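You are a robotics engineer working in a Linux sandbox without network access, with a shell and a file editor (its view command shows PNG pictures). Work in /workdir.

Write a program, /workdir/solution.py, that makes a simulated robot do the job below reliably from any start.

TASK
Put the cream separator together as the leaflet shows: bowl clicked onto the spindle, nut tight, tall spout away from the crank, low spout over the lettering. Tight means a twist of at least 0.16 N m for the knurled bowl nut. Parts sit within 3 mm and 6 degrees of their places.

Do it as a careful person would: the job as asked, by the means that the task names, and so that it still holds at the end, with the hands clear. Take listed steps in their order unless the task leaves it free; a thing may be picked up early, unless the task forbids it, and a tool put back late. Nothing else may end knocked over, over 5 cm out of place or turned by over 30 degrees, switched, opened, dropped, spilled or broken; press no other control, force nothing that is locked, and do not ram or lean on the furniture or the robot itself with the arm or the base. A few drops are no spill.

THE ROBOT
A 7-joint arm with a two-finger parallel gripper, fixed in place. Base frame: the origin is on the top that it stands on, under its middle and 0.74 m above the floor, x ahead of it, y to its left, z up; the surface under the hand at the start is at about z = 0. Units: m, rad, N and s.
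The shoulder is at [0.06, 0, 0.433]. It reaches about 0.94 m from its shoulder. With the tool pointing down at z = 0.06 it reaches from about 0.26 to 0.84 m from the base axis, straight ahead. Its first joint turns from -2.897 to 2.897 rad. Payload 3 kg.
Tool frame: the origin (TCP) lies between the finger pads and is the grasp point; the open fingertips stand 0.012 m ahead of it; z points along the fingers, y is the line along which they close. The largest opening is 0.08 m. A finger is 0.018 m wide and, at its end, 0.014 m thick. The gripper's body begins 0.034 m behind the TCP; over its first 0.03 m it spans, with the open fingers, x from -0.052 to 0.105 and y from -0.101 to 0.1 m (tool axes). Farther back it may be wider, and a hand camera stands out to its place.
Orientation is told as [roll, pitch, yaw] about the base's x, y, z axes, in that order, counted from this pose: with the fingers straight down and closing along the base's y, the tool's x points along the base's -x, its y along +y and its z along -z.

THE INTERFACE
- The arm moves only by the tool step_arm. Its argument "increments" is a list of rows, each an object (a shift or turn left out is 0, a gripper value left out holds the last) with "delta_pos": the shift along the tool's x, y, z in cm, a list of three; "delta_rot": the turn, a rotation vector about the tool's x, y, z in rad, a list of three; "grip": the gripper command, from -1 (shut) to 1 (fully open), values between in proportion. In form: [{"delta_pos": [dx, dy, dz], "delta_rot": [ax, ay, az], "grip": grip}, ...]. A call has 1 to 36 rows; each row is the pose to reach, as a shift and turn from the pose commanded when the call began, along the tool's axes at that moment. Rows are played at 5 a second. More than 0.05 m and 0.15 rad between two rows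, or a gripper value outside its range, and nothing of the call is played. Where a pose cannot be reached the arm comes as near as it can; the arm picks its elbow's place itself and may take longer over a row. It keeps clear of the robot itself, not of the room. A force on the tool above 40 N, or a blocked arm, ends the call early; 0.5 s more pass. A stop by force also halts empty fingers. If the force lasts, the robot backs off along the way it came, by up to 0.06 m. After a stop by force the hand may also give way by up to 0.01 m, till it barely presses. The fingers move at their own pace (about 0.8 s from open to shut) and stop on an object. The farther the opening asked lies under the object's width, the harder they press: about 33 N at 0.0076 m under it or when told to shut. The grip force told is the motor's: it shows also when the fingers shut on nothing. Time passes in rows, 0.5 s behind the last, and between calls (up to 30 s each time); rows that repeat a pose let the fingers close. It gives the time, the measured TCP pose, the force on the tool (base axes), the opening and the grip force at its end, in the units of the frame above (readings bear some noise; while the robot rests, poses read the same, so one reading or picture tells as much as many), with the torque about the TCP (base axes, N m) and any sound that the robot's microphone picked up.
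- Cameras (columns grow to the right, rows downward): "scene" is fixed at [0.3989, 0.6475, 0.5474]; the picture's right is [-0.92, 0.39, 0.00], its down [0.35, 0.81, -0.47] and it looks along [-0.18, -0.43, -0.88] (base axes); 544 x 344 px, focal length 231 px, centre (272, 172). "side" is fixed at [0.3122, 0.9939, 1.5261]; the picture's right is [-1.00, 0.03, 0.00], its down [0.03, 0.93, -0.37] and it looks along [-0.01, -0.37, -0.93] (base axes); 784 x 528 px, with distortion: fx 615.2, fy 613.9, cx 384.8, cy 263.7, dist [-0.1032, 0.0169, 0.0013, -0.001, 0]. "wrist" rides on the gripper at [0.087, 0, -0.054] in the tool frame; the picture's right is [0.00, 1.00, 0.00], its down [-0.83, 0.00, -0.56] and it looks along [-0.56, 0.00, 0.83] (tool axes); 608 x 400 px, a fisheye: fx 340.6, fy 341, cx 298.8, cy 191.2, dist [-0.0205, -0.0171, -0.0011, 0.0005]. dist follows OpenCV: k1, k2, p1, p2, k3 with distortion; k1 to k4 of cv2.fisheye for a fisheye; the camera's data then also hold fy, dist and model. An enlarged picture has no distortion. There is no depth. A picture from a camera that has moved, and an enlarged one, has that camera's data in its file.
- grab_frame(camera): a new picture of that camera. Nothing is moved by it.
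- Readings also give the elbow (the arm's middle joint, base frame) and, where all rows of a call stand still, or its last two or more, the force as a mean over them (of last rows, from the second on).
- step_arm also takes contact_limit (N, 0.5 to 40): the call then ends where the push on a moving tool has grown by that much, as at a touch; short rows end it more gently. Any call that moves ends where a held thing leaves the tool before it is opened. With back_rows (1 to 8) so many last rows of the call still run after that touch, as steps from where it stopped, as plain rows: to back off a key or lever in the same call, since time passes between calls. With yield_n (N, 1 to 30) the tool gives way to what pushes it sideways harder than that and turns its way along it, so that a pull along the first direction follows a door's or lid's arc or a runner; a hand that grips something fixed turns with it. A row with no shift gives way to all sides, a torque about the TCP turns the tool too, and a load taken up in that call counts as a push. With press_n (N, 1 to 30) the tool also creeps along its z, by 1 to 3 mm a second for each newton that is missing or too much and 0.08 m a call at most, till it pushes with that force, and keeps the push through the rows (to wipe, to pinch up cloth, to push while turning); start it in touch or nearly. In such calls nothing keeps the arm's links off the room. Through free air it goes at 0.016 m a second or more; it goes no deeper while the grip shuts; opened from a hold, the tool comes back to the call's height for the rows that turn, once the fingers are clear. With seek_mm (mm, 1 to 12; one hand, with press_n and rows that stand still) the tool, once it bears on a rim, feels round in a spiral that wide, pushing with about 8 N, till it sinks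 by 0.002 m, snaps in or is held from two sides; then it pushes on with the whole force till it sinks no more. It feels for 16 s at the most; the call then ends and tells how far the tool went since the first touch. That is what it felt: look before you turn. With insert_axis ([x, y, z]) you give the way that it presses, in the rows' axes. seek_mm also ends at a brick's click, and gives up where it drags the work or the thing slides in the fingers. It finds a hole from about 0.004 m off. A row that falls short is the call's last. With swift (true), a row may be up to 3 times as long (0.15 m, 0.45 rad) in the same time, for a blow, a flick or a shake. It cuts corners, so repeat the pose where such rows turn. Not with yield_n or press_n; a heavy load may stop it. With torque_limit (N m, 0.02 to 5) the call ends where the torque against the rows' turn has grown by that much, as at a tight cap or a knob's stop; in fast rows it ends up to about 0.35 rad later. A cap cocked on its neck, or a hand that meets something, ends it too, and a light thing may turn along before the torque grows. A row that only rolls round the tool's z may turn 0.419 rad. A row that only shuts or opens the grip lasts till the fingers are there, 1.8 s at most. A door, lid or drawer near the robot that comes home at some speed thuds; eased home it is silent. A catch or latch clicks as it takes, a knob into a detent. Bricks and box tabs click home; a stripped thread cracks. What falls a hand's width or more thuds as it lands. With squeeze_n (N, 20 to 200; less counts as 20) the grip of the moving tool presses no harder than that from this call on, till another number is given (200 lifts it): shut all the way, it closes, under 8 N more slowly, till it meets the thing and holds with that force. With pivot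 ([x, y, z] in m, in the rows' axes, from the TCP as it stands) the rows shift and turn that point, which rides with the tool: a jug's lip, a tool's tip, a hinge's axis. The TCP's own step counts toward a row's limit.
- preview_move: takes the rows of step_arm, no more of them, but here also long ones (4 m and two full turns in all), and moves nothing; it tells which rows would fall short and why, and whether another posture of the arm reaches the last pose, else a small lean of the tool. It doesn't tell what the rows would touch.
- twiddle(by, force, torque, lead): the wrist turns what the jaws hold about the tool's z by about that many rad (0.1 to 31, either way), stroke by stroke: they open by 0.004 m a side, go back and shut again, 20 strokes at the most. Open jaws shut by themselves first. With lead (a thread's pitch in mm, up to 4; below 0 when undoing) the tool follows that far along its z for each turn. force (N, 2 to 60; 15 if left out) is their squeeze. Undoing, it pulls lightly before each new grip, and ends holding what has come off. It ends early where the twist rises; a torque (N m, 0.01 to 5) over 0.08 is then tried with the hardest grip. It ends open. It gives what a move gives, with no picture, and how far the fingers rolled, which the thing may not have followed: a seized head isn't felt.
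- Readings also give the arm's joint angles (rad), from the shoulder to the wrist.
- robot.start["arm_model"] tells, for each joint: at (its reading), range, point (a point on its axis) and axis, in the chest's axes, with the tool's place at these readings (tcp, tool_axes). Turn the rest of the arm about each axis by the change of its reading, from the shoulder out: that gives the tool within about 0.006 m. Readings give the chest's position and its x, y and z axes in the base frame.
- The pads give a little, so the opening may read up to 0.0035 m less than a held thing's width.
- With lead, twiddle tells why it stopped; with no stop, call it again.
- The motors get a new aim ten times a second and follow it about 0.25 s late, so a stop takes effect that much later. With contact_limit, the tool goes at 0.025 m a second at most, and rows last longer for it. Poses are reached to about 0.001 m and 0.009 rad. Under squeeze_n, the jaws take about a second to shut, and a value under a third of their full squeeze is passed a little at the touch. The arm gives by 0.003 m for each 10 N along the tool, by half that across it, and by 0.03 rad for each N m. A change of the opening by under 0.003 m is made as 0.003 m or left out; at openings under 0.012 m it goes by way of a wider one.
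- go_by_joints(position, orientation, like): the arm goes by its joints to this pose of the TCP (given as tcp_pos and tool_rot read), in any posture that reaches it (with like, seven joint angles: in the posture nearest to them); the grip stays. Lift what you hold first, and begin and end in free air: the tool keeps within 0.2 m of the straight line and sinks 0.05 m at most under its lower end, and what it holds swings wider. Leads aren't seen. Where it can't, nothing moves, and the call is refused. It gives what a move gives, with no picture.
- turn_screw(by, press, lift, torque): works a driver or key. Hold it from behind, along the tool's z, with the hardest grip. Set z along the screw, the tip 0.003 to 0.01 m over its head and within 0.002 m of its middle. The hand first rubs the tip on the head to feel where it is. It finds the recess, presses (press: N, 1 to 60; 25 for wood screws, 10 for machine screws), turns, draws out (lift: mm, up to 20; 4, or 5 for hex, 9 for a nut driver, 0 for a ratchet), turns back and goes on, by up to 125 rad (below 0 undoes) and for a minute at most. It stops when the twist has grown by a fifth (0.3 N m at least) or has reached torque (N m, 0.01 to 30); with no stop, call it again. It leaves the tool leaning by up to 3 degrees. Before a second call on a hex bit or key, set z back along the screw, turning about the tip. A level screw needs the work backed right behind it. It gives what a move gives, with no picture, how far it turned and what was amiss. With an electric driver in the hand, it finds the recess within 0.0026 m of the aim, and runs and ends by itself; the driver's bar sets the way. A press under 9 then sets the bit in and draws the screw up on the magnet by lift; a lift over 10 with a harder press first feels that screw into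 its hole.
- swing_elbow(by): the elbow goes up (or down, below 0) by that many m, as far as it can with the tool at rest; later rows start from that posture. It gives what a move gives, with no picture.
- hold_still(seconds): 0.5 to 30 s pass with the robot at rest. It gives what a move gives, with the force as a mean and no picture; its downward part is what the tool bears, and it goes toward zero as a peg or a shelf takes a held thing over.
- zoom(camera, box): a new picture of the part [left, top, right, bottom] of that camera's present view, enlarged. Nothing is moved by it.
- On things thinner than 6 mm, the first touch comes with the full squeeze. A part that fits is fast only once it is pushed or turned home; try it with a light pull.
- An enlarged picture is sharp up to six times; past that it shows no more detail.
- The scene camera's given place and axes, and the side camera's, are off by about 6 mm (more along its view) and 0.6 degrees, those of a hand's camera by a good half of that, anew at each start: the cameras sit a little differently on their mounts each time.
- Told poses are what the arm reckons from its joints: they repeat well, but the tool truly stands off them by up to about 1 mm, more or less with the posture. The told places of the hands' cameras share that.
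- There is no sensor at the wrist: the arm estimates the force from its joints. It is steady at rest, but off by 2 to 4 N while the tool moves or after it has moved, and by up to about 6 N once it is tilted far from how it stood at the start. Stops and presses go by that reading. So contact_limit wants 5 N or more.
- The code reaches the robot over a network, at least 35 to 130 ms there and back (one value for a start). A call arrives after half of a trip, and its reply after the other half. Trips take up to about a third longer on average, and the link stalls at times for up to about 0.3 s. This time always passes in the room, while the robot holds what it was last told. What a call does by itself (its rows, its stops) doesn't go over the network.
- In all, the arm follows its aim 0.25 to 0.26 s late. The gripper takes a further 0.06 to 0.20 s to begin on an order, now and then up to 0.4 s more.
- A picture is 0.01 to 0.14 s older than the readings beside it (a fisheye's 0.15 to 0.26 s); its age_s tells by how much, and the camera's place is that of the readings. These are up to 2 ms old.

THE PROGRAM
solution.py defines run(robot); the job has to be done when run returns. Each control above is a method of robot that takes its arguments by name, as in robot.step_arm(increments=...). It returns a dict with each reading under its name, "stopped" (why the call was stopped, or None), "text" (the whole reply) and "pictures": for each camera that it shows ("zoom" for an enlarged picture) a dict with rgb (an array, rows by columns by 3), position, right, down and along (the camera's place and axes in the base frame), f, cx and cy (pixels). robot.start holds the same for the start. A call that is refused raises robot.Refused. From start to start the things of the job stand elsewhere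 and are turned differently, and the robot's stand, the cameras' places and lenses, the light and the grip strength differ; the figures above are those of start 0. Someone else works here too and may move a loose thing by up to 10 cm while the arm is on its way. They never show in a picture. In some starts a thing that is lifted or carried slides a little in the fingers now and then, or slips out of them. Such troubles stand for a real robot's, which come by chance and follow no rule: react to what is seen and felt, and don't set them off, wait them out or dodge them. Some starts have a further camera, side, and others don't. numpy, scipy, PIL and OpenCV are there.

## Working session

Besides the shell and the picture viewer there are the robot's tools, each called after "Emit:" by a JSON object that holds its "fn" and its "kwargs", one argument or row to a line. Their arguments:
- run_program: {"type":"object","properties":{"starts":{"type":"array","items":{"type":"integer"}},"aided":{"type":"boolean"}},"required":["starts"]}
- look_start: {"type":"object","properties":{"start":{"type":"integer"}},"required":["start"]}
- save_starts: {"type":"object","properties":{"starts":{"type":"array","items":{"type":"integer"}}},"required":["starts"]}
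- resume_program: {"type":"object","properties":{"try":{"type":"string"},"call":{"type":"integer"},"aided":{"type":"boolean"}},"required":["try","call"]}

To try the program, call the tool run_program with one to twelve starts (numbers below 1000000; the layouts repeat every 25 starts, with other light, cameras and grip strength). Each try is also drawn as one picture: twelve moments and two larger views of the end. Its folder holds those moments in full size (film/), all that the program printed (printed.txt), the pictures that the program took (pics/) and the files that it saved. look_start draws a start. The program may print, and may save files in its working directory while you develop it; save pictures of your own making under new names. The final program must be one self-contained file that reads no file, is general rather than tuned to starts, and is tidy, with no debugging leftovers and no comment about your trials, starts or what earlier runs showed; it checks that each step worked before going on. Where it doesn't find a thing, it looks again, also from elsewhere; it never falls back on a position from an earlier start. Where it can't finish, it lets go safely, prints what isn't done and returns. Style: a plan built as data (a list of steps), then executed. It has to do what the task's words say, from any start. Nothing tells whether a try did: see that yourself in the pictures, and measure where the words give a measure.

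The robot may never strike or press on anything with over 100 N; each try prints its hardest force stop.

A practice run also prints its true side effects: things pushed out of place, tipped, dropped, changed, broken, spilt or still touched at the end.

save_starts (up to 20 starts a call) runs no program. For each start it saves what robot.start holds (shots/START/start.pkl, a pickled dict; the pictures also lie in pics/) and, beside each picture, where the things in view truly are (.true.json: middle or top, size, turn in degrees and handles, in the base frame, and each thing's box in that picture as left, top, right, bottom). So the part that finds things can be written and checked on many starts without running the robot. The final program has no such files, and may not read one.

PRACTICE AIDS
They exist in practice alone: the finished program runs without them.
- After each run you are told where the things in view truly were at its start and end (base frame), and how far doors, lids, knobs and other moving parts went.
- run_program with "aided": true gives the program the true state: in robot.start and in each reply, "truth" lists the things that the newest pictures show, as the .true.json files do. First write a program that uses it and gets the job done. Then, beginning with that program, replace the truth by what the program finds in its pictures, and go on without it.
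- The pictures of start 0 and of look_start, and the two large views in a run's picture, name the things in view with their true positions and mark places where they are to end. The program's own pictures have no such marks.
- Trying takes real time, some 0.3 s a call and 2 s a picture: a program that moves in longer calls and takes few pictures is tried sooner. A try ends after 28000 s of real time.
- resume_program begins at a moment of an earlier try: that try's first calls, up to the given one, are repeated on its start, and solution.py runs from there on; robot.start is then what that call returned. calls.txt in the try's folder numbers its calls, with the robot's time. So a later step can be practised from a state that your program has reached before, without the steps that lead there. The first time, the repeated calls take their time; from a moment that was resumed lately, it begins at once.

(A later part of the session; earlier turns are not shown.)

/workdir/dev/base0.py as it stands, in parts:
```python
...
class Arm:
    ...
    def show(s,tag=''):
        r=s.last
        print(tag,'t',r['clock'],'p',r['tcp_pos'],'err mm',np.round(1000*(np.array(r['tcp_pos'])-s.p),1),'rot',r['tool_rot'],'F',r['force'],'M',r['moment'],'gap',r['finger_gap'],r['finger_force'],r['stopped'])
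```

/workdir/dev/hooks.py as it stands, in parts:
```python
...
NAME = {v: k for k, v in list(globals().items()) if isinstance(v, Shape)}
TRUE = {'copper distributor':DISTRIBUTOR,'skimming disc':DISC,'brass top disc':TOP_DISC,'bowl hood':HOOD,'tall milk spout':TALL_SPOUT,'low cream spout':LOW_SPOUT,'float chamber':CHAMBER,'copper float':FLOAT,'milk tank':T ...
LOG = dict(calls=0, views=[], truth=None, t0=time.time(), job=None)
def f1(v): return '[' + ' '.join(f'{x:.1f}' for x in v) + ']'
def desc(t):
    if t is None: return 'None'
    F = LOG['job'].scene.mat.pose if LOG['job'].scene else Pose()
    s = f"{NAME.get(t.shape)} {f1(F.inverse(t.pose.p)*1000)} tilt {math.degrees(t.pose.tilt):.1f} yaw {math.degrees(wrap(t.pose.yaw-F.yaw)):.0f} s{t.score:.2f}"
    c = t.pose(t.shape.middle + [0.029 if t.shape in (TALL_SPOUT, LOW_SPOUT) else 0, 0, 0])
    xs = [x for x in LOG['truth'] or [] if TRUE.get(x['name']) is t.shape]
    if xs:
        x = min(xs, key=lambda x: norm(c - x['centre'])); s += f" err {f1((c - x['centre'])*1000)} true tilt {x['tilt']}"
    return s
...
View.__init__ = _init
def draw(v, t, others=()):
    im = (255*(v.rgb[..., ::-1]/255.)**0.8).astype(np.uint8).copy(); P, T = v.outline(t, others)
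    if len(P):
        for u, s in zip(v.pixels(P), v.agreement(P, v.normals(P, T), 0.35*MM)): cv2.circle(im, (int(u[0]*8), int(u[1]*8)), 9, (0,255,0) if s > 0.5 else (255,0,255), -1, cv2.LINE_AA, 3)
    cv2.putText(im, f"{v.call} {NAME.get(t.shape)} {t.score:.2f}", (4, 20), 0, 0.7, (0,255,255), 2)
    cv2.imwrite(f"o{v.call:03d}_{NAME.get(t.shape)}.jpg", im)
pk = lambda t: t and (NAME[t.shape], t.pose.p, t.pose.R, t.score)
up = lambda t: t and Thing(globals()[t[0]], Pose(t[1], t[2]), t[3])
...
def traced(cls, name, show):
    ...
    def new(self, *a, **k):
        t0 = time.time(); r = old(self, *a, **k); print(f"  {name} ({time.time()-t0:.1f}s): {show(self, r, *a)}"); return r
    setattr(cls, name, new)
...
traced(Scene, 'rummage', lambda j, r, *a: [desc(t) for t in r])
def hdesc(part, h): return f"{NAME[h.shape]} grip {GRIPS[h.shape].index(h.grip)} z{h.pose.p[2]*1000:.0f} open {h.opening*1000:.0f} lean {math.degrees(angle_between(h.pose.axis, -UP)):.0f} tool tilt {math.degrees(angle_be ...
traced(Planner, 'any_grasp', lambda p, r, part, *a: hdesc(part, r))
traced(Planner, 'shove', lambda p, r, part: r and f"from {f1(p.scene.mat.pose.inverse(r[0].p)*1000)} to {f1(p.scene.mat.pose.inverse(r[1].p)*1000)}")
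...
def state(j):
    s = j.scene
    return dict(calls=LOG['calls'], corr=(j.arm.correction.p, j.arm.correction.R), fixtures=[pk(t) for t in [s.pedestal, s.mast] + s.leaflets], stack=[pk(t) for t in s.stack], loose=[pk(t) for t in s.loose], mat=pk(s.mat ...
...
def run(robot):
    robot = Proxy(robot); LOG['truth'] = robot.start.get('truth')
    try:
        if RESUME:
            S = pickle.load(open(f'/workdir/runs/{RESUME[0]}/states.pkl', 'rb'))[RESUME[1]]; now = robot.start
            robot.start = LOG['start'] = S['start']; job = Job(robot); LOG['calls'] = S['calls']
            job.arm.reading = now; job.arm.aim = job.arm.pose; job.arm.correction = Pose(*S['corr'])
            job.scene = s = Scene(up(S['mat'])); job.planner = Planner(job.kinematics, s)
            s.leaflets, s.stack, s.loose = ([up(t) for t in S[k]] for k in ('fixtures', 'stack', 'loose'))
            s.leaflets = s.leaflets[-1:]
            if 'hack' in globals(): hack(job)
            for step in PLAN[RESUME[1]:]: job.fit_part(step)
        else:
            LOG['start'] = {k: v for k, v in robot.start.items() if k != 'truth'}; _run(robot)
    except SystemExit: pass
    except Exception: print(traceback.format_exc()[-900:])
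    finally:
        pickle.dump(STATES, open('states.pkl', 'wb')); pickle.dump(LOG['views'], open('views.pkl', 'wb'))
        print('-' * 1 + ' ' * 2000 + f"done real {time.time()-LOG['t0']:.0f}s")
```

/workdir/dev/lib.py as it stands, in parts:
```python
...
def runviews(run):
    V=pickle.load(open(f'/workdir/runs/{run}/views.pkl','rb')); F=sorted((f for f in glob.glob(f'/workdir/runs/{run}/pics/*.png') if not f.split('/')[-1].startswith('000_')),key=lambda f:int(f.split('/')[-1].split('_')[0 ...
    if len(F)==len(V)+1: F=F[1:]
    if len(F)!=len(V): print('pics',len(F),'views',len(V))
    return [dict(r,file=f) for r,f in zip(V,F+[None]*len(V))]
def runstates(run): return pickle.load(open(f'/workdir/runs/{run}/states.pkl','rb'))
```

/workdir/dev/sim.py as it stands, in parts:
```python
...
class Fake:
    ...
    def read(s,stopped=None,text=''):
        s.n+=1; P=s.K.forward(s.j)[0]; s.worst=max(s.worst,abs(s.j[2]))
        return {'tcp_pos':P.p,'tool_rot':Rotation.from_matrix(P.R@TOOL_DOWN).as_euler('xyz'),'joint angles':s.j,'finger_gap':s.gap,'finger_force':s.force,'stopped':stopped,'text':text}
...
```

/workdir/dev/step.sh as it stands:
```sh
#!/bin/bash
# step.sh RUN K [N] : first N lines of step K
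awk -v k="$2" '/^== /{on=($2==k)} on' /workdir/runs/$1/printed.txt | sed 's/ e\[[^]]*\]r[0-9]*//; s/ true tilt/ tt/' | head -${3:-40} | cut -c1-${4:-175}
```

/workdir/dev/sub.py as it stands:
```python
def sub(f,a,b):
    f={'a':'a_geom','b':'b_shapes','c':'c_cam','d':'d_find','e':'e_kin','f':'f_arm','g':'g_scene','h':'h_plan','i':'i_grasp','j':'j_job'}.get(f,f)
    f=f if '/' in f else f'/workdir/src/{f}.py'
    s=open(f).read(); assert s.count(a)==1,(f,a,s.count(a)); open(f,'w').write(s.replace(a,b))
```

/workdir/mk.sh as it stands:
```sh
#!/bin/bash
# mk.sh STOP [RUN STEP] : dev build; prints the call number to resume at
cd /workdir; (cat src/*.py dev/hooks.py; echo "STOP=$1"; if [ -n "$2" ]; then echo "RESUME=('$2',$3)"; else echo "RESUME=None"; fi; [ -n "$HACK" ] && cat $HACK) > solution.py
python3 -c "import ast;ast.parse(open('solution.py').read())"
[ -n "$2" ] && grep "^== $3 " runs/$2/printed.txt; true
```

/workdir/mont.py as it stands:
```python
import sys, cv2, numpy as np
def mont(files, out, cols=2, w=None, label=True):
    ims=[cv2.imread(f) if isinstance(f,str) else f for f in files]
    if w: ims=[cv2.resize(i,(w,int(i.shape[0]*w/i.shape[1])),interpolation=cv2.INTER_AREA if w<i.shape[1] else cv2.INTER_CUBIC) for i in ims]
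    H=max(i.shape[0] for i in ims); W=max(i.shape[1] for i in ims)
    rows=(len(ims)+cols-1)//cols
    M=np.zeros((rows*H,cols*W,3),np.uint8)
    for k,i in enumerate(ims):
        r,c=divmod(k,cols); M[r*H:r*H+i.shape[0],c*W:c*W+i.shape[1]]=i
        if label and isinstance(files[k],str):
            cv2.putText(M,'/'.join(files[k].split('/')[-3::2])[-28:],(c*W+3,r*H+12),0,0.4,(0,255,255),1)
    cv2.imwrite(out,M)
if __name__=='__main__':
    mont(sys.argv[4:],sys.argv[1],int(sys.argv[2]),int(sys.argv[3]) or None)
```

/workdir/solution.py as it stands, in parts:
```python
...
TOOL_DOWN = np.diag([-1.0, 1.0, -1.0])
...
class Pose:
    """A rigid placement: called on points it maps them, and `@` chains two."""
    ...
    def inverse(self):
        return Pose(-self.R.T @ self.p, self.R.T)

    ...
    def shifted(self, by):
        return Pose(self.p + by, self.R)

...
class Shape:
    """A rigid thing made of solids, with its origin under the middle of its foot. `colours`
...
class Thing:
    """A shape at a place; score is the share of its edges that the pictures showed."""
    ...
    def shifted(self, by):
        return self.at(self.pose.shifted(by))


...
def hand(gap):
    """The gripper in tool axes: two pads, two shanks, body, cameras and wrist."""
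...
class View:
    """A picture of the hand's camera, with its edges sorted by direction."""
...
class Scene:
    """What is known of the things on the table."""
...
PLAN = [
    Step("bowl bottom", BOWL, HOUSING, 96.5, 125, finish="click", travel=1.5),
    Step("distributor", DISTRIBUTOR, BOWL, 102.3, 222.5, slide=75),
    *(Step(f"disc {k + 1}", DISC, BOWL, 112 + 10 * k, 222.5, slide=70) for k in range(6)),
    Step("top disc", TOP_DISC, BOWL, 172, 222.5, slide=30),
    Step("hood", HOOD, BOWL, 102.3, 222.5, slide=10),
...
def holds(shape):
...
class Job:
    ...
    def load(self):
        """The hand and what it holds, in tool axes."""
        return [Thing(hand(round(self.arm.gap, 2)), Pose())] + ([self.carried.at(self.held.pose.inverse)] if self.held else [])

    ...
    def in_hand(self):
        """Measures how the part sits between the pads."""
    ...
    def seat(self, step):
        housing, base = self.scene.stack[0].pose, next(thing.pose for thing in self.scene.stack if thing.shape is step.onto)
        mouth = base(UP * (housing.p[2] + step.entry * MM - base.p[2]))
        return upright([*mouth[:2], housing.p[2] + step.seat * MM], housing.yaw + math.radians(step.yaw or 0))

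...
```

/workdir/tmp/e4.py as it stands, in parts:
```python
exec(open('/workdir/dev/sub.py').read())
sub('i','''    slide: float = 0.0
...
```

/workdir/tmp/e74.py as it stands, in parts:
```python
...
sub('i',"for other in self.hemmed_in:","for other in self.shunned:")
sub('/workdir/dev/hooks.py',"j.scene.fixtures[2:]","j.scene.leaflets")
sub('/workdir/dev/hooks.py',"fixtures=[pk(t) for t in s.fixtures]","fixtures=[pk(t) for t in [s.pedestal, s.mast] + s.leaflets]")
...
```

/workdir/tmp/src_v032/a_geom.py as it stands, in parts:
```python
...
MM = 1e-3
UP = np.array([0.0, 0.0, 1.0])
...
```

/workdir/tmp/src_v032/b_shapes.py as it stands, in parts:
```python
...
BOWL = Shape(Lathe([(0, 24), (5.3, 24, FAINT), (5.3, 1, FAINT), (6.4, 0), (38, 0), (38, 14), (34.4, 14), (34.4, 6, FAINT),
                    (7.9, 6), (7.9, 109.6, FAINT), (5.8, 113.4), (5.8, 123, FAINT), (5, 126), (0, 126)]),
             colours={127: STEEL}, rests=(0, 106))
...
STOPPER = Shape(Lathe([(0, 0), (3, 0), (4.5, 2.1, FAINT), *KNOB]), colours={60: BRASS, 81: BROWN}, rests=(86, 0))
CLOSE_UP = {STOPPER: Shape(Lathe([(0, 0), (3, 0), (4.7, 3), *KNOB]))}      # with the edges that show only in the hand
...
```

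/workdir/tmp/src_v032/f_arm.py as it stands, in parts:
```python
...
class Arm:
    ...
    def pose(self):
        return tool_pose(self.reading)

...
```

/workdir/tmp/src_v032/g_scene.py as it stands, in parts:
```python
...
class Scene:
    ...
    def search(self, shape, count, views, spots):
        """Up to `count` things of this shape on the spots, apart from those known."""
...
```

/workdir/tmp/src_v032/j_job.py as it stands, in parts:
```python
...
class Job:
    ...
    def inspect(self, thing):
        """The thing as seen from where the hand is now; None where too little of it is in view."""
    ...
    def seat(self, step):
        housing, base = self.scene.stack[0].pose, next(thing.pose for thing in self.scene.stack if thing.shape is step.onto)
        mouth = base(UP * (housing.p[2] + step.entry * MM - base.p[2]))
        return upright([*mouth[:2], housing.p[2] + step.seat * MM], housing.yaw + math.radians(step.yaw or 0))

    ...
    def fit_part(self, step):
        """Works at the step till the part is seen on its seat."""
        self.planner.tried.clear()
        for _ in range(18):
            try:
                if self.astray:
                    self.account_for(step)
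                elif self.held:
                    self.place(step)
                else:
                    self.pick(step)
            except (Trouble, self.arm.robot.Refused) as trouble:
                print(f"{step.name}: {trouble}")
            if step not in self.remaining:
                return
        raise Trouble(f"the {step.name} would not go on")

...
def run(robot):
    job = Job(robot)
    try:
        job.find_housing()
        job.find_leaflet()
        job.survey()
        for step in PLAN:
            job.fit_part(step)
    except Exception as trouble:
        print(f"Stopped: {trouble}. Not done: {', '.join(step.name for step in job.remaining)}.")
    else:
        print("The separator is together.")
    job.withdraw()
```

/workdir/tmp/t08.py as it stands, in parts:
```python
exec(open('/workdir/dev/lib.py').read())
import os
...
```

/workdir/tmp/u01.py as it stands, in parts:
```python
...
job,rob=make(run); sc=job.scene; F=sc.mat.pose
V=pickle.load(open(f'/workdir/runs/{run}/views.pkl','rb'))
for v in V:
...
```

```bash
cd /workdir; for r in 032_start{47,89,94,45,46,50,52,53,59,61,63,67}; do echo "## $r"; dev/step.sh $r 16 200 150 | grep -E "any_grasp|inspect|in_hand@|squeeze|thud|limit at|shove|^stopper|withdraw" | grep -v "None$" | cut -c1-150; done; grep -h -B3 -A3 "passed its limit" runs/032_start{94,50}/printed.txt | cut -c1-200
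```

```text
## 032_start47
  any_grasp (17.9s): STOPPER grip 5 z79 open 33 lean 50 tool tilt 26
  inspect@539: HOLDER [218.3 90.3 -3.0] tilt 1.1 yaw -89 s0.70 moved [0.9 8.2 -3.0]
  inspect@540: STOPPER [245.3 149.9 -2.5] tilt 76.8 yaw -173 s0.79 moved [-2.0 -1.1 2.1]
    #543 step1 {'squeeze_n': 200.0} t1343.7 p[177.2 126.1 20.6] j0.07,2.38 F[0.7 0.8 -1.0] g22.5/37 
  in_hand@545: None [246.1 148.1 34.5] tilt 75.1 yaw -168 s0.75 moved [0.3 -2.0 0.7]
  in_hand@560: None [-322.5 -36.7 35.2] tilt 84.8 yaw 145 s0.71 moved [-1.1 -1.8 0.0]
line 2049, in withdraw
## 032_start89
  any_grasp (2.9s): STOPPER grip 0 z81 open 34 lean 45 tool tilt 50
  inspect@382: HOLDER [209.9 90.4 0.0] tilt 0.8 yaw -90 s0.83 moved [0.6 0.4 0.0]
  inspect@383: STOPPER [223.5 141.9 4.3] tilt 86.5 yaw -101 s0.61 moved [-2.9 -1.7 -7.0]
  any_grasp (5.4s): STOPPER grip 5 z79 open 33 lean 50 tool tilt 42
  inspect@386: HOLDER [210.0 90.3 0.3] tilt 0.7 yaw -90 s0.82 moved [-0.1 0.0 0.2]
  inspect@387: STOPPER [223.6 141.8 4.3] tilt 83.3 yaw -86 s0.64 moved [-0.3 -0.5 -0.3]
    #390 step1 {'squeeze_n': 200.0} t948.9 p[262.2 75.0 18.2] j0.38,-0.46 F[0.2 2.6 -1.2] g22.8/42 
  in_hand@392: None [223.2 141.9 43.9] tilt 83.4 yaw -70 s0.71 moved [-0.1 0.3 1.3]
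  in_hand@396: None [-200.4 -13.8 31.2] tilt 85.9 yaw -166 s0.69 moved [0.4 -0.0 1.2]
line 2049, in withdraw
## 032_start94
  any_grasp (12.8s): STOPPER grip 0 z73 open 34 lean 30 tool tilt 30
  inspect@414: STOPPER [173.5 146.1 -9.7] tilt 0.1 yaw 14 s0.66 moved [2.4 -0.0 0.3]
    #417 step1 {'squeeze_n': 200.0} t1015.5 p[173.2 144.3 63.2] j-0.24,1.09 F[-1.1 0.8 1.2] g20.7/47 
  in_hand@419: None [173.8 147.2 29.7] tilt 0.7 yaw 11 s0.63 moved [-0.4 0.0 -1.0]
  in_hand@422: None [173.6 146.9 15.1] tilt 0.7 yaw 10 s0.63 moved [-0.2 -0.4 -0.5]
line 2049, in withdraw
## 032_start45
  any_grasp (5.6s): STOPPER grip 0 z73 open 34 lean 15 tool tilt 15
  inspect@383: STOPPER [158.3 148.3 -9.6] tilt 0.6 yaw 64 s0.76 moved [2.5 1.0 0.4]
    #386 step1 {'squeeze_n': 200.0} t873.0 p[157.6 147.4 63.5] j0.04,-0.14 F[0.0 -1.1 0.1] g20.9/47 
  in_hand@388: None [157.1 149.6 30.6] tilt 1.1 yaw 64 s0.63 moved [-0.1 -0.8 0.5]
  in_hand@391: None [156.7 148.7 15.7] tilt 1.1 yaw 61 s0.64 moved [0.4 -0.5 0.6]
line 2049, in withdraw
## 032_start46
  any_grasp (41.2s): STOPPER grip 3 z70 open 29 lean 90 tool tilt 11
  inspect@579: STOPPER [108.1 94.8 11.1] tilt 97.3 yaw -132 s0.70 moved [-0.3 -1.2 -1.7]
    #582 step1 {'squeeze_n': 20} t1410.2 p[147.9 153.6 19.2] j0.08,-2.17 F[-0.5 -0.2 0.1] g19.1/17 
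  in_hand@584: None [106.5 94.6 50.4] tilt 97.5 yaw -102 s0.69 moved [0.7 0.1 0.8]
  in_hand@606: None [-240.9 -15.7 32.9] tilt 86.2 yaw 76 s0.70 moved [0.3 0.1 1.3]
line 2049, in withdraw
## 032_start50
  any_grasp (45.8s): STOPPER grip 2 z16 open 20 lean 60 tool tilt 42
  inspect@486: HOLDER [210.9 89.3 -0.5] tilt 0.4 yaw -90 s0.77 moved [-0.1 1.4 -0.5]
  inspect@487: STOPPER [136.8 79.9 16.2] tilt 101.4 yaw -101 s0.75 moved [-0.7 -0.2 0.4]
    #490 step1 {'squeeze_n': 200.0} t1078.1 p[138.0 97.3 19.4] j0.04,-2.10 F[-0.1 0.2 2.3] g9.0/31 
  in_hand@492: None [134.4 80.3 55.8] tilt 101.1 yaw -95 s0.59 moved [0.2 0.3 0.5]
    #501 go_b0  t1093.6 p[-262.6 -46.6 192.8] j-0.07,-1.18 F[0.7 -0.8 0.5] g0.0/24 heard: thud stopped: the held thing left the tool
On withdrawing: it slipped out of the fingers
## 032_start52
  any_grasp (23.4s): STOPPER grip 0 z67 open 34 lean 120 tool tilt 18
  inspect@411: STOPPER [170.3 84.7 15.1] tilt 100.2 yaw -90 s0.81 moved [0.1 1.9 -0.1]
    #414 step1 {'squeeze_n': 200.0} t949.7 p[172.3 153.0 6.8] j0.21,0.47 F[2.0 0.2 2.5] g20.6/40 
  in_hand@416: None [170.6 85.4 54.0] tilt 100.3 yaw -92 s0.61 moved [0.8 0.4 0.4]
  in_hand@420: None [-281.0 -23.8 32.5] tilt 83.8 yaw -7 s0.81 moved [1.3 -1.5 -0.3]
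line 2049, in withdraw
## 032_start53
  any_grasp (5.2s): STOPPER grip 0 z73 open 34 lean 15 tool tilt 15
  inspect@547: STOPPER [142.2 149.7 -9.3] tilt 1.3 yaw 54 s0.76 moved [2.7 -2.2 0.7]
    #550 step1 {'squeeze_n': 200.0} t1347.4 p[143.6 149.5 63.6] j0.32,-0.87 F[-1.3 -0.9 1.3] g20.9/38 
  in_hand@552: None [142.8 148.9 31.2] tilt 0.5 yaw 58 s0.74 moved [0.7 1.3 0.4]
  in_hand@555: None [143.4 149.5 16.5] tilt 0.4 yaw 58 s0.73 moved [0.5 1.0 0.6]
line 2049, in withdraw
## 032_start59
  any_grasp (17.4s): STOPPER grip 1 z27 open 22 lean 75 tool tilt 25
  inspect@544: STOPPER [91.0 123.5 11.5] tilt 97.3 yaw -150 s0.70 moved [1.7 -2.1 -0.7]
  any_grasp (11.1s): STOPPER grip 3 z70 open 29 lean 90 tool tilt 17
  inspect@549: STOPPER [92.1 123.9 6.1] tilt 94.4 yaw 151 s0.77 moved [0.0 0.9 -2.2]
    #552 step1 {'squeeze_n': 20} t1227.5 p[158.8 150.4 17.5] j0.10,0.08 F[2.8 -0.5 6.4] g19.0/21 
  in_hand@554: None [92.5 125.0 45.8] tilt 93.5 yaw 142 s0.70 moved [-0.4 0.1 1.7]
  in_hand@559: None [-400.0 -42.9 31.5] tilt 85.8 yaw 36 s0.66 moved [-0.2 0.3 1.1]
line 2049, in withdraw
## 032_start61
  any_grasp (0.5s): STOPPER grip 0 z77 open 34 lean 45 tool tilt 41
  inspect@384: HOLDER [210.3 89.9 -0.2] tilt 0.6 yaw -90 s0.80 moved [0.4 0.3 -0.2]
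  inspect@385: STOPPER [178.4 58.8 4.8] tilt 83.5 yaw 84 s0.67 moved [0.1 0.9 0.8]
  any_grasp (1.7s): STOPPER grip 0 z81 open 34 lean 45 tool tilt 41
  inspect@389: STOPPER [178.6 58.6 5.1] tilt 83.8 yaw 75 s0.70 moved [0.2 0.0 1.2]
    #392 step1 {'squeeze_n': 200.0} t870.9 p[164.7 138.2 19.0] j0.04,-2.55 F[0.8 0.7 -0.1] g20.5/38 
  in_hand@394: None [178.6 58.4 44.5] tilt 84.1 yaw 127 s0.62 moved [0.1 0.8 0.4]
  in_hand@407: None [-271.3 -0.0 35.7] tilt 83.6 yaw -103 s0.63 moved [-0.7 -0.9 -0.7]
line 2049, in withdraw
## 032_start63
  any_grasp (23.5s): STOPPER grip 0 z77 open 34 lean 75 tool tilt 7
  inspect@439: HOLDER [209.7 89.5 -0.6] tilt 0.6 yaw -90 s0.81 moved [0.3 0.6 -0.6]
  inspect@440: STOPPER [208.9 138.7 2.6] tilt 82.4 yaw -152 s0.67 moved [-0.5 -2.9 0.4]
    #443 step1 {'squeeze_n': 200.0} t989.6 p[145.7 96.9 20.8] j0.22,0.48 F[1.3 -0.9 0.1] g20.7/34 
  in_hand@445: None [208.6 138.5 43.2] tilt 82.7 yaw -144 s0.66 moved [-0.3 0.5 0.9]
  in_hand@456: None [-241.1 -30.3 32.6] tilt 86.8 yaw 167 s0.62 moved [-0.1 0.6 1.1]
line 2049, in withdraw
## 032_start67
  any_grasp (2.1s): STOPPER grip 5 z77 open 33 lean 63 tool tilt 37
  inspect@416: STOPPER [259.7 110.7 8.4] tilt 95.7 yaw -21 s0.70 moved [-0.8 1.3 -0.6]
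    #419 step1 {'squeeze_n': 200.0} t928.9 p[201.7 162.3 8.3] j0.04,-2.58 F[0.0 -1.4 2.1] g23.0/36 
  in_hand@421: None [258.8 110.5 48.3] tilt 94.8 yaw -32 s0.68 moved [0.4 0.1 0.2]
  in_hand@438: None [-262.2 -4.0 30.7] tilt 84.5 yaw -131 s0.63 moved [0.6 2.1 0.5]
line 2049, in withdraw
    #54 step2  t134.6 p[0.4 -0.1 232.3] e[1.1 0.0 -0.2]r6 j0.20,0.01 F[1.2 2.0 -1.4] g15.9/47 
    #55 step12 {'yield_n': 3, 'contact_limit': 10} t137.8 p[0.2 0.4 199.2] e[0.0 0.0 0.0]r0 j0.21,-0.02 F[1.4 0.4 -1.7] g15.9/47 stopped in row 12: touch
    #56 step7 {'contact_limit': 14} t139.0 p[0.2 0.3 199.1] e[0.0 0.0 0.0]r0 j0.21,-0.02 F[-0.4 1.4 -2.9] g15.9/47 stopped in row 3: touch
    #57 step7 {'contact_limit': 22} t140.6 p[-0.0 0.6 197.8] e[0.0 0.0 0.0]r0 j0.21,-0.02 F[-0.9 -1.5 -0.3] g15.9/46 heard: snap stopped in row 4: the force on the tool passed its limit at 40 N (the r
    #58 step1  t142.5 p[-0.0 0.7 197.9] e[-0.1 -0.1 0.1]r1 j0.21,-0.02 F[0.0 1.5 0.1] g21.9/0 
    #59 step4  t143.9 p[0.7 -0.5 253.0] e[0.4 1.4 0.1]r0 j0.21,0.03 F[0.9 0.5 -0.6] g21.9/0 
    #60 step1  t145.1 p[0.7 -0.1 252.9] e[-0.0 1.1 0.0]r0 j0.21,0.03 F[2.2 0.9 -0.6] g70.4/0 
--
    #308 step8 {'yield_n': 3, 'contact_limit': 10} t602.5 p[3.8 -2.3 221.0] e[0.0 0.0 0.0]r0 j0.15,-0.29 F[1.2 0.5 -0.3] g31.0/32 stopped in row 8: touch
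    #309 step4 {'yield_n': 3, 'contact_limit': 10} t603.6 p[3.8 -2.4 220.9] e[0.0 0.0 0.0]r0 j0.16,-0.29 F[1.9 0.2 0.9] g31.0/32 stopped in row 3: touch
  in_hand@310: HOOD [-1.4 1.1 109.6] tilt 1.9 yaw -120 s0.77 moved [-0.2 -0.7 1.3]
    #311 step4 {'press_n': 8, 'seek_mm': 3, 'insert_axis': [-0.287868139673943, 0.0038306700046875086, 0.9576623936064201]} t613.9 p[4.8 -2.3 213.5] e[0.0 0.0 0.0]r0 j0.16,-0.29 F[-0.3 1.3 -1.0] g29.3
    #312 step1 {'yield_n': 3, 'contact_limit': 10} t614.7 p[4.6 -2.6 213.3] e[0.3 0.1 2.5]r3 j0.17,-0.29 F[-0.2 -1.3 5.9] g29.3/32 
    #313 step1  t616.0 p[4.7 -2.5 213.3] e[0.2 0.1 2.5]r2 j0.17,-0.29 F[0.2 -0.6 -0.5] g38.3/0 
    #314 step4  t617.4 p[5.3 -2.2 268.0] e[-0.6 0.2 -0.3]r2 j0.18,-0.22 F[-0.1 -0.8 -2.9] g38.3/0 
```

```bash
cd /workdir; python3 - <<'E'
exec(open('/workdir/dev/sub.py').read())
sub('j','''        housing, base = self.scene.stack[0].pose, next(thing.pose for thing in self.scene.stack if thing.shape is step.onto)
        mouth = base(UP * (housing.p[2] + step.entry * MM - base.p[2]))
''','''        """Where the part belongs: on the stem that the whole stack stands round, or in the mouth of the part under it."""
        stack = self.scene.stack
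        housing, base = stack[0].pose, next(thing.pose for thing in stack if thing.shape is step.onto)
        if step.onto is BOWL:
            mouth = np.mean([housing.p] + [thing.pose.p for thing in stack], axis=0)
        else:
            mouth = base(UP * (housing.p[2] + step.entry * MM - base.p[2]))
''')
sub('j','''            except (Trouble, self.arm.robot.Refused) as trouble:
                print(f"On withdrawing''','''            except Exception as trouble:
                print(f"On withdrawing''')
s=open('/workdir/dev/hooks.py').read()
s=s.replace("TRUE = {","CLOSE_STOPPER = CLOSE_UP[STOPPER]; NAME[CLOSE_STOPPER] = 'CLOSE_STOPPER'\nTRUE = {",1)
open('/workdir/dev/hooks.py','w').write(s)
s=open('/workdir/dev/lib.py').read()
s=s.replace("SH={k:v","CLOSE_STOPPER=CLOSE_UP[STOPPER]\nSH={k:v",1)
open('/workdir/dev/lib.py','w').write(s)
E
cat > tmp/u03.py <<'E'
import re,glob
n=0
for f in sorted(glob.glob('/workdir/runs/0[23][0-9]_start*/printed.txt')):
    if f.split('/')[-2]<'027': continue
    L=open(f).read().split('\n'); n+=1
    for i,l in enumerate(L):
        if 'slipped out' in l:
            held=[re.search(r'in_hand@\d+: (\w+)|inspect@\d+: (\w+)',x) for x in L[max(0,i-40):i]]
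            held=[m.group(1) or m.group(2) for m in held if m][-1:]
            pos=[re.search(r'p\[([^\]]*)\]',x).group(1) for x in L[i-3:i] if 'p[' in x][-1:]
            nxt=[x.strip()[:70] for x in L[i+1:i+60] if re.search(r'(inspect@\d+|seat):? '+held[0]+' ',x)][:1]
            print(f.split('/')[-2],held,pos,nxt)
print(n)
E
python3 tmp/u03.py
```

```text
027_start10 ['STOPPER'] ['-273.6 -49.6 58.3'] ['inspect@428: STOPPER [-204.6 -29.1 7.7] tilt 86.4 yaw -166 s0.84 err [']
028_start32 ['DISC'] ['122.3 -69.0 158.7'] ['inspect@152: DISC [114.5 -173.9 0.7] tilt 0.1 yaw -56 s0.88 err [0.5 0']
028_start32 ['CHAMBER'] ['146.2 -36.1 295.3'] ['inspect@340: CHAMBER [186.9 -42.0 0.4] tilt 0.2 yaw -23 s0.82 err [0.0']
028_start32 ['CHAMBER'] ['186.1 -42.2 273.8'] ['inspect@353: CHAMBER [187.3 -41.6 0.4] tilt 0.2 yaw -6 s0.86 err [0.4 ']
028_start37 ['TANK'] ['358.8 -16.2 307.2'] ['inspect@389: TANK [354.0 53.1 0.4] tilt 0.2 yaw -79 s0.86 err [0.7 0.4']
028_start37 ['STOPPER'] ['10.5 -2.1 390.1'] []
030_start26 ['NUT'] ['311.2 -146.4 56.6'] ['inspect@326: NUT [310.9 -147.8 -0.6] tilt 0.4 yaw -47 s0.77 moved [-1.']
030_start26 ['TALL_SPOUT'] ['-407.4 184.4 316.6'] ['inspect@367: TALL_SPOUT [-497.2 38.8 111.3] tilt 97.6 yaw -136 s0.15 e']
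030_start35 ['TOP_DISC'] ['-315.2 -149.3 71.4'] ['inspect@222: TOP_DISC [-290.2 -147.4 -14.5] tilt 7.1 yaw 84 s0.06 err ']
030_start35 ['STOPPER'] ['-273.0 -49.0 158.8'] ['inspect@456: STOPPER [-265.2 -45.1 5.4] tilt 83.2 yaw -159 s0.63 err [']
030_start40 ['BOWL'] ['-162.4 -42.5 187.1'] ['inspect@57: BOWL [-163.0 -42.7 0.6] tilt 0.0 yaw -70 s0.81 err [-0.2 -']
030_start40 ['DISC'] ['-93.6 -152.1 237.4'] ['inspect@165: DISC [132.7 -189.9 1.1] tilt 0.1 yaw -44 s0.88 err [0.6 -']
030_start44 ['DISC'] ['-223.2 -152.0 71.2'] ['inspect@136: DISC [128.8 67.1 0.4] tilt 0.1 yaw -24 s0.83 err [0.8 0.9']
030_start44 ['LOW_SPOUT'] ['-313.7 -71.1 278.7'] ['inspect@352: LOW_SPOUT [-291.2 -47.8 0.5] tilt 0.3 yaw -176 s0.85 err ']
031_start21 ['TOP_DISC'] ['-275.4 -148.5 189.1'] ['inspect@403: TOP_DISC [-314.5 -148.3 0.2] tilt 0.2 yaw -37 s0.85 moved']
031_start22 ['BOWL'] ['-148.3 -22.6 70.6'] ['inspect@96: BOWL [-146.0 20.0 40.0] tilt 105.9 yaw 56 s0.62 moved [1.1']
031_start58 ['STOPPER'] ['182.9 -68.2 411.8'] ['inspect@484: STOPPER [247.1 132.2 -3.5] tilt 83.7 yaw 41 s0.74 moved [']
031_start58 ['STOPPER'] ['346.6 104.6 157.1'] ['inspect@522: STOPPER [352.3 90.0 11.2] tilt 95.7 yaw -137 s0.64 moved ']
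031_start64 ['HOOD'] ['-105.2 82.9 305.8'] []
031_start68 ['DISC'] ['-55.5 -70.0 260.4'] ['inspect@220: DISC [368.1 -130.9 0.5] tilt 0.1 yaw 111 s0.87 moved [0.4']
031_start68 ['HOOD'] ['-145.5 93.6 153.6'] ['inspect@299: HOOD [-144.8 94.6 0.6] tilt 0.1 yaw 54 s0.87 moved [0.5 0']
031_start69 ['DISTRIBUTOR'] ['-450.7 -121.8 126.5'] ['inspect@89: DISTRIBUTOR [-464.3 -47.0 13.7] tilt 179.8 yaw -18 s0.77 m']
032_start47 ['DISC'] ['-132.0 -151.1 71.0'] ['inspect@93: DISC [-134.0 -149.7 0.8] tilt 0.0 yaw -39 s0.90 moved [-0.']
032_start47 ['DISTRIBUTOR'] ['-376.1 -165.2 136.7'] ['inspect@167: DISTRIBUTOR [-417.6 -158.1 0.8] tilt 0.3 yaw -47 s0.90 mo']
032_start47 ['DISC'] ['282.9 -65.0 138.2'] ['inspect@308: DISC [298.5 -59.9 0.9] tilt 0.2 yaw -25 s0.89 moved [-0.4']
032_start50 ['TOP_DISC'] ['-98.5 -91.7 238.8'] ['inspect@252: TOP_DISC [-124.7 -108.9 -0.2] tilt 0.1 yaw -6 s0.88 moved']
032_start50 ['None'] ['-262.6 -46.6 192.8'] []
032_start52 ['DISC'] ['134.9 -149.4 194.3'] ['inspect@174: DISC [134.9 -149.3 0.7] tilt 0.0 yaw 66 s0.85 moved [-0.3']
032_start52 ['LOW_SPOUT'] ['-336.1 -61.0 210.9'] ['inspect@315: LOW_SPOUT [-291.2 -49.9 0.7] tilt 0.2 yaw -177 s0.82 move']
032_start63 ['DISC'] ['-37.4 -182.0 70.0'] ['inspect@131: DISC [284.9 -180.3 0.3] tilt 0.1 yaw -14 s0.87 moved [0.1']
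032_start67 ['DISC'] ['-225.5 -148.3 70.5'] ['inspect@121: DISC [41.7 -179.7 0.6] tilt 0.1 yaw -77 s0.88 moved [0.1 ']
49
```

```bash
cd /workdir; cat src/c_cam.py src/d_find.py
```

```text
# ---------------------------------------------------------------- pictures

class Lens:
    """Pinhole or fisheye projection from camera axes to pixels."""

    def __init__(self, picture):
        self.focal = np.array([picture["f"], picture.get("fy", picture["f"])])
        self.centre = np.array([picture["cx"], picture["cy"]])
        self.size = np.array(picture["rgb"].shape[1::-1])
        self.fisheye = picture["dist"] if picture.get("model") == "fisheye" else None

    def pixels(self, q):
        if self.fisheye is None:
            return q[..., :2] / np.maximum(q[..., 2:], 1e-4) * self.focal + self.centre
        t = np.minimum(np.arctan2(norm(q[..., :2]), q[..., 2]), 1.4)[..., None]
        bent = t * (1 + sum(k * t ** (2 * i + 2) for i, k in enumerate(self.fisheye)))
        return unit(q[..., :2]) * bent * self.focal + self.centre


def told_camera(picture):
    u, _, vt = np.linalg.svd(np.array([picture[k] for k in ("right", "down", "along")]).T)
    return Pose(picture["position"], u @ vt)


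class View:
    """A picture of the hand's camera, with its edges sorted by direction."""
    DIRECTIONS = 12

    def __init__(self, picture, correction, gripper):
        self.lens, self.told, self.gripper = Lens(picture), told_camera(picture), gripper
        self.camera = self.told @ correction
        rgb = picture["rgb"].astype(np.float32)
        log = cv2.GaussianBlur(np.log(rgb + 20), (0, 0), 1.0)
        self.tint = log[..., [0, 2]] - log[..., [1]]
        root = np.sqrt(rgb + 15) / 5.5
        grey = root.mean(2, keepdims=True)
        smooth = cv2.GaussianBlur(grey, (0, 0), 1.0)[..., None] + cv2.GaussianBlur(root - grey, (0, 0), 1.5)
        self.gradient = [cv2.Sobel(smooth, -1, dx, 1 - dx) / 8 for dx in (1, 0)]

    @cached_property
    def edge_distance(self):
        """Per direction, each pixel's distance in quarter pixels to the nearest edge that runs that way."""
        gx, gy = self.gradient
        xx, yy, xy = (gx * gx).mean(2), (gy * gy).mean(2), (gx * gy).mean(2)
        size = np.sqrt(xx + yy)
        xx, yy, xy = (cv2.GaussianBlur(a, (0, 0), 1.0) for a in (xx, yy, xy))
        normal = np.arctan2(2 * xy, xx - yy) / 2
        floor = max(0.005, 2.6 * np.percentile(size, 25))
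        dx, dy = (np.int16(np.minimum(size / floor, 300) * 100 * f(normal)) for f in (np.cos, np.sin))
        edges = cv2.Canny(dx, dy, 100, 180, L2gradient=True) > 0
        maps = []
        for k in range(self.DIRECTIONS):
            off = abs(wrap(2 * (normal - k * math.pi / self.DIRECTIONS))) / 2
            distance = cv2.distanceTransform(np.uint8(~(edges & (off < 0.27))), cv2.DIST_L2, 3)
            maps.append(np.pad(np.uint8(np.minimum(distance, 63) * 4 + 0.5)[1:-1, 1:-1], 1, constant_values=255))
        return np.array(maps)

    def pixels(self, points):
        return self.lens.pixels(self.camera.inverse(points))

    def scale(self, point):
        """Metres to a pixel at that point."""
        return max(self.camera.inverse(point)[2], 0.02) / self.lens.focal[0]

    def within(self, uv, border=3):
        return ((uv > border) & (uv < self.lens.size - border)).all(-1)

    def shows(self, points, others=()):
        seen = self.within(self.pixels(points)) & ~self.gripper.hides(points, self.camera.p)
        middle = points.mean(0) if len(points) else self.camera.p
        spread = norm(points - middle).max(initial=0)
        ray = unit(self.camera.p - middle)
        for other in others:
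            if norm(np.cross(other.middle - middle, ray)) < other.shape.radius + spread:
                seen &= ~other.hides(points, self.camera.p)
        return seen

    def outline(self, thing, others=(), most=2000):
        """The thing's edge points that this picture should show, with their tangents."""
        points, tangents = thing.shape.edges(thing.pose.inverse(self.camera.p), most)
        points, tangents = thing.pose(points), tangents @ thing.pose.R.T
        seen = self.shows(points, others)
        return points[seen], tangents[seen]

    def normals(self, points, tangents):
        run = unit(self.pixels(points + 1e-4 * tangents) - self.pixels(points))
        return np.stack([-run[..., 1], run[..., 0]], -1)

    def lookup(self, image, points, *lead):
        uv = np.clip(self.pixels(points) + 0.5, 0, self.lens.size - 1).astype(int)
        return image[(*lead, uv[..., 1], uv[..., 0])]

    def agreement(self, points, normals, tolerance):
        """From 0 to 1: how near each point is to an edge of the right direction."""
        direction = np.rint(np.arctan2(normals[..., 1], normals[..., 0]) * self.DIRECTIONS / math.pi).astype(int)
        miss = self.lookup(self.edge_distance, points, direction % self.DIRECTIONS) / 4
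        width = max(1.3, tolerance / self.scale(points.reshape(-1, 3)[0]))
        return np.exp(-0.5 * (miss / width) ** 2)

    def colour_miss(self, points, colour):
        return norm(np.median(self.lookup(self.tint, points), -2) - colour)

    def nearest_edges(self, uv, normals, reach):
        """Along each normal: the offset of the best edge within reach (pixels), and its weight."""
        steps = np.arange(-reach, reach + 0.01, 0.5)
        grid = np.float32(uv[:, None] + steps[:, None] * normals[:, None])
        gx, gy = (cv2.remap(g, grid[..., 0], grid[..., 1], cv2.INTER_CUBIC) for g in self.gradient)
        nx, ny = normals.T[:, :, None, None]
        across, along = norm(gx * nx + gy * ny), norm(gy * nx - gx * ny)
        left, mid, right = across[:, :-2], across[:, 1:-1], across[:, 2:]
        clear = np.maximum(mid - 1.5 * along[:, 1:-1], 0) * (mid > left) * (mid >= right)
        weight = clear / (clear + 0.03) * np.exp(-1.4 * (steps[1:-1] / reach) ** 2)
        offset = steps[1:-1] + 0.25 * (left - right) / np.minimum(left - 2 * mid + right, -1e-9)
        best = np.arange(len(uv)), weight.argmax(1)
        return np.clip(offset[best], -reach, reach), weight[best]


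# ---------------------------------------------------------------- finding things

def spread(shift=0.0, lift=0.0, tilt=0.0, yaw=0.0):
    """How far a pose may be off: x, y, z in m, then turns about them in rad."""
    return np.diag([shift, shift, lift, tilt, tilt, yaw])


def nudged(thing, change):
    return Thing(thing.shape, thing.pose.turned(change[3:], thing.middle).shifted(change[:3]))


def rate(thing, views, others=(), tolerance=0.35 * MM):
    """The share of the thing's visible edges that the pictures show."""
    marks = [np.zeros(12)]
    for view in views:
        points, tangents = view.outline(thing, others)
        if len(points):
            marks.append(view.agreement(points, view.normals(points, tangents), tolerance))
    return np.concatenate(marks).mean()


def anneal(thing, views, doubt, others=(), rounds=5, count=400):
    """A random search for the pose whose edges best meet those of the pictures."""
    random = np.random.default_rng(0)
    lever = np.r_[np.ones(3), np.full(3, thing.shape.radius * 0.6)]
    scatter = doubt
    for _ in range(rounds):
        changes = random.normal(size=(count, 6)) @ scatter
        changes[0] = 0
        turns = Rotation.from_rotvec(changes[:, 3:]).as_matrix()
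        tolerance = max(0.4 * MM, 0.35 * (changes.std(0) * lever).max())
        marks = np.zeros(count)
        for view in views:
            points, tangents = view.outline(thing, others, 220)
            if len(points):
                moved = (points - thing.middle) @ turns.transpose(0, 2, 1) + thing.middle + changes[:, None, :3]
                marks += view.agreement(moved, view.normals(points, tangents), tolerance).sum(1)
        best = changes[np.argsort(-marks)[:count // 25]]
        thing = nudged(thing, best[:4].mean(0))
        values, vectors = np.linalg.eigh(0.75 * np.cov(best.T) + 0.15 * scatter.T @ scatter)
        scatter = (vectors * np.sqrt(np.maximum(values, 0))).T
    return thing


def edge_matches(thing, view, reach, others=()):
    """Edge points of the thing, with the pixel, normal and weight of the edge seen near each."""
    points, tangents = view.outline(thing, others)
    if not len(points):
        return points, np.zeros((0, 2)), np.zeros((0, 2)), np.zeros(0)
    uv, normals = view.pixels(points), view.normals(points, tangents)
    offset, weight = view.nearest_edges(uv, normals, max(2.0, reach / view.scale(thing.middle)))
    return points, uv + normals * offset[:, None], normals, weight


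def polish(thing, views, doubt, others=(), reaches=(1.5, 1.0, 0.7, 0.4)):
    """Fits the pose to the edges nearby by robust least squares."""
    for reach in np.array(reaches) * MM:
        rows, misses, weights = [np.zeros((1, 6))], [[0.0]], [[0.0]]
        for view in views:
            points, seen, normals, weight = edge_matches(thing, view, reach, others)
            scale, uv = view.scale(thing.middle), view.pixels(points)
            slope = np.stack([((view.pixels(points + 1e-5 * e) - uv) * normals).sum(1) for e in np.eye(3)], 1) * scale / 1e-5
            rows.append(np.c_[slope, np.cross(points - thing.middle, slope)] @ doubt.T)
            misses.append(((seen - uv) * normals).sum(1) * scale)
            weights.append(weight ** 2)
        J, miss, weight = map(np.concatenate, (rows, misses, weights))
        change = np.zeros(6)
        for softness in (1 / 2, 1 / 3, 1 / 4, 1 / 4):
            w = weight / (1 + ((miss - J @ change) / (softness * reach)) ** 2) / (0.5 * MM) ** 2
            change = np.linalg.solve(J.T @ (J * w[:, None]) + np.eye(6), J.T @ (w * miss))
        thing = nudged(thing, change @ doubt)
    thing.score = rate(thing, views, others)
    return thing


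def fit(thing, views, doubt, others=()):
    """The better of a fit from where the thing is thought to be and a fit after a search."""
    starts = thing, anneal(thing, views, doubt, others)
    return max((polish(start, views, doubt, others) for start in starts), key=lambda t: t.score)


def colour_miss(thing, views, others=()):
    """How far the thing's colours in the pictures are from those of its material."""
    misses = []
    for view in views:
        zones = [(thing.pose(points), colour) for points, colour in thing.shape.patches(thing.pose.inverse(view.camera.p))]
        zones = [(points[view.shows(points, others)], colour) for points, colour in zones]
        misses += [max(view.colour_miss(*zone) for zone in zones if len(zone[0]) > 3)] if any(
            len(points) > 3 for points, _ in zones) else []
    return np.median(misses) if misses else 0.0


def best_spin(spout, views, others=(), most=math.pi):
    """The spout turned about its own axis to where the pictures show the edges and the colour of its tube."""
    def merit(spin):
        spun = spout.at(spout.pose @ upright([0, 0, 0], spin))
        tube, screens = Thing(TUBES[spout.shape], spun.pose), [*others, spun]
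        return rate(tube, views, screens, 1.2 * MM) - 0.8 * colour_miss(tube, views, screens) - 0.6 * min(abs(spin), 0.1)

    best = max((spin for spin in wrap(circle(144)) if abs(spin) <= most), key=merit)
    return polish(spout.at(spout.pose @ upright([0, 0, 0], best)), views, spread(0.002, 0.002, 0.04, 0.03), others)


def like_spun(thing, model):
    """A round thing spun about its own axis to agree with the model."""
    spin = (thing.pose.inverse @ model.pose).yaw if thing.shape.round else 0
    return thing.at(thing.pose @ upright([0, 0, 0], spin))


def resting(shape, tilt, yaw):
    """The shape's pose when it rests on the origin, so tilted and turned."""
    R = turn(UP * yaw) @ turn([0, tilt, 0])
    return Pose(-R @ shape.middle * [1, 1, 0] - UP * (shape.cloud @ R[2]).min(), R)


def scan(shape, tilt, yaws, view, spots, tolerance):
    """Tries the shape, at one tilt and some yaws, on each spot that it might rest on."""
    found, body = [], BODIES.get(shape, shape)
    spots = spots[view.within(view.pixels(spots))]
    tiles = np.floor((spots + 0.05 * UP) / 0.16).astype(int) @ [10000, 100, 1]
    rests = [resting(body, tilt, yaw) for yaw in yaws]
    for tile in np.unique(tiles):
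        here = spots[tiles == tile]
        centre = here.mean(0)
        for rest in rests:
            pose = rest.shifted(centre)
            eye = pose.inverse(view.camera.p)
            points, tangents = body.edges(eye, 240)
            points, normals = pose(points), view.normals(pose(points), tangents @ pose.R.T)
            shifts = here - centre
            for most, keep in ((16, len(here) // 12 + 6), (240, 30)):
                marks = view.agreement(thinned(points, most) + shifts[:, None], thinned(normals, most), tolerance).mean(1)
                order = np.argsort(-marks)[:keep]
                shifts, marks = shifts[order], marks[order]
            if marks[0] < 0.3:
                continue
            for patch, colour in body.patches(eye):
                if len(patch) > 3:
                    marks -= np.maximum(view.colour_miss(pose(patch) + shifts[:, None], colour) - 0.15, 0)
            found += [Thing(shape, pose.shifted(shifts[i]), marks[i]) for i in np.argsort(-marks)[:8]]
    return found


def distinct(guesses, most):
    """The best guesses that differ from each other."""
    best = []
    for thing in sorted(guesses, key=lambda t: -t.score)[:80 * most]:
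        if len(best) < most and all(norm(thing.middle - b.middle) + thing.shape.radius * norm(thing.pose.axis - b.pose.axis)
                                    > 0.015 for b in best):
            best.append(thing)
    return best
```

```bash
cd /workdir; export OMP_NUM_THREADS=1; python3 - <<'E'
s=open('/workdir/dev/hooks.py').read()
s=s.replace("def f1(v):","""def safe(f):
    def g(*a, **k):
        try: return f(*a, **k)
        except Exception as e: return f'<log error {e!r}>'
    return g
def f1(v):""",1)
s=s.replace("def desc(t):","@safe\ndef desc(t):",1).replace("def draw(v, t","@safe\ndef draw(v, t",1).replace("def hdesc(","@safe\ndef hdesc(",1)
s=s.replace("(NAME[t.shape], t.pose.p","(NAME.get(t.shape), t.pose.p",1).replace("{show(self, r, *a)}","{safe(show)(self, r, *a)}",1)
s=s.replace("' ' * 2000","' ' * 1500")
open('/workdir/dev/hooks.py','w').write(s)
E
./mk.sh 99; cat > tmp/u04.py <<'E'
import os,glob,types
os.makedirs('/workdir/tmp/smoke',exist_ok=True); os.chdir('/workdir/tmp/smoke')
exec(compile(open('/workdir/solution.py').read(),'solution.py','exec'))
for run in ('032_start94','032_start46','032_start67'):
    V=pickle.load(open(f'/workdir/runs/{run}/views.pkl','rb')); F=sorted((f for f in glob.glob(f'/workdir/runs/{run}/pics/*.png') if not f.split('/')[-1].startswith('000_')),key=lambda f:int(f.split('/')[-1].split('_')[0]))
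    S=pickle.load(open(f'/workdir/runs/{run}/states.pkl','rb'))[16]
    job=Job(types.SimpleNamespace(start=S['start'])); job.scene=s=Scene(up(S['mat'])); s.stack=[up(t) for t in S['stack']]
    r=V[-2]; part=[up(f['result']) for v in V for f in v.get('fits',[]) if f['result'][0]=='STOPPER'][-1].shifted(UP*0.04)
    tool=Pose(*r['tool']); job.arm.reading=dict(S['start'],tcp_pos=tool.p,tool_rot=Rotation.from_matrix(tool.R@TOOL_DOWN).as_euler('xyz'),finger_gap=r['gap'])
    job.held=replace(holds(STOPPER)[0],pose=part.pose.inverse@tool)
    job.arm.look=lambda *a: View(dict(r['pic'],rgb=cv2.imread(F[-2])[...,::-1].copy()),Pose(*r['corr']),Thing(Shape(*hand(r['gap']).solids[:7]),tool))
    job.in_hand(); print(desc(job.carried), job.held.shape is STOPPER)
    full=s.stack
    for k in (0,1,2,9,10,11,12,16):
        s.stack=full[:k+1]; print(PLAN[k].name,f1(s.mat.pose.inverse(job.seat(PLAN[k]).p)*1000),end='; ')
    print(); pickle.dumps(LOG['views']); LOG['start']=S['start']; state(job)
E
python3 tmp/u04.py; python3 mont.py tmp/m.png 1 600 tmp/smoke/*.jpg
```

```text
  in_hand@0: CLOSE_STOPPER [173.8 147.2 29.7] tilt 0.7 yaw 16 s0.62 moved [-0.4 -0.6 -0.6]
  in_hand@0: CLOSE_STOPPER [173.7 147.2 29.8] tilt 0.8 yaw 21 s0.63 moved [-0.4 -0.6 -0.6]
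STOPPER [173.7 147.2 29.8] tilt 0.8 yaw 14 s0.00 True
bowl bottom [0.0 0.0 96.5]; distributor [0.0 0.2 102.3]; disc 1 [0.2 0.2 112.0]; hood [0.2 0.3 102.3]; nut [0.1 0.3 210.2]; tall spout [0.0 0.0 118.3]; low spout [0.1 0.4 198.2]; stopper [-0.4 0.3 273.7]; 
  in_hand@0: CLOSE_STOPPER [106.5 94.6 50.4] tilt 97.6 yaw -143 s0.68 moved [1.3 -1.1 -0.9]
STOPPER [106.5 94.6 50.4] tilt 97.6 yaw -132 s0.00 True
bowl bottom [0.0 0.0 96.5]; distributor [-0.3 0.3 102.3]; disc 1 [-0.1 0.2 112.0]; hood [0.2 0.2 102.3]; nut [0.1 0.2 210.2]; tall spout [0.0 0.0 118.3]; low spout [0.0 0.8 198.2]; stopper [0.3 -0.4 273.7]; 
  in_hand@0: CLOSE_STOPPER [258.9 110.5 48.3] tilt 94.8 yaw -15 s0.69 moved [-0.1 -0.6 0.5]
STOPPER [258.9 110.5 48.3] tilt 94.8 yaw -19 s0.00 True
bowl bottom [0.0 0.0 96.5]; distributor [-0.2 0.1 102.3]; disc 1 [-0.2 0.0 112.0]; hood [0.0 0.2 102.3]; nut [0.0 0.1 210.2]; tall spout [0.0 0.0 118.3]; low spout [1.0 0.6 198.2]; stopper [-0.3 0.0 273.7]; 
```

```bash
cd /workdir; ./mk.sh 99; rm -rf tmp/src_v033; cp -r src tmp/src_v033; tail -n 3 solution.py | cut -c1-100
```

```text
        print('-' * 1 + ' ' * 1500 + f"done real {time.time()-LOG['t0']:.0f}s")
STOP=99
RESUME=None
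```

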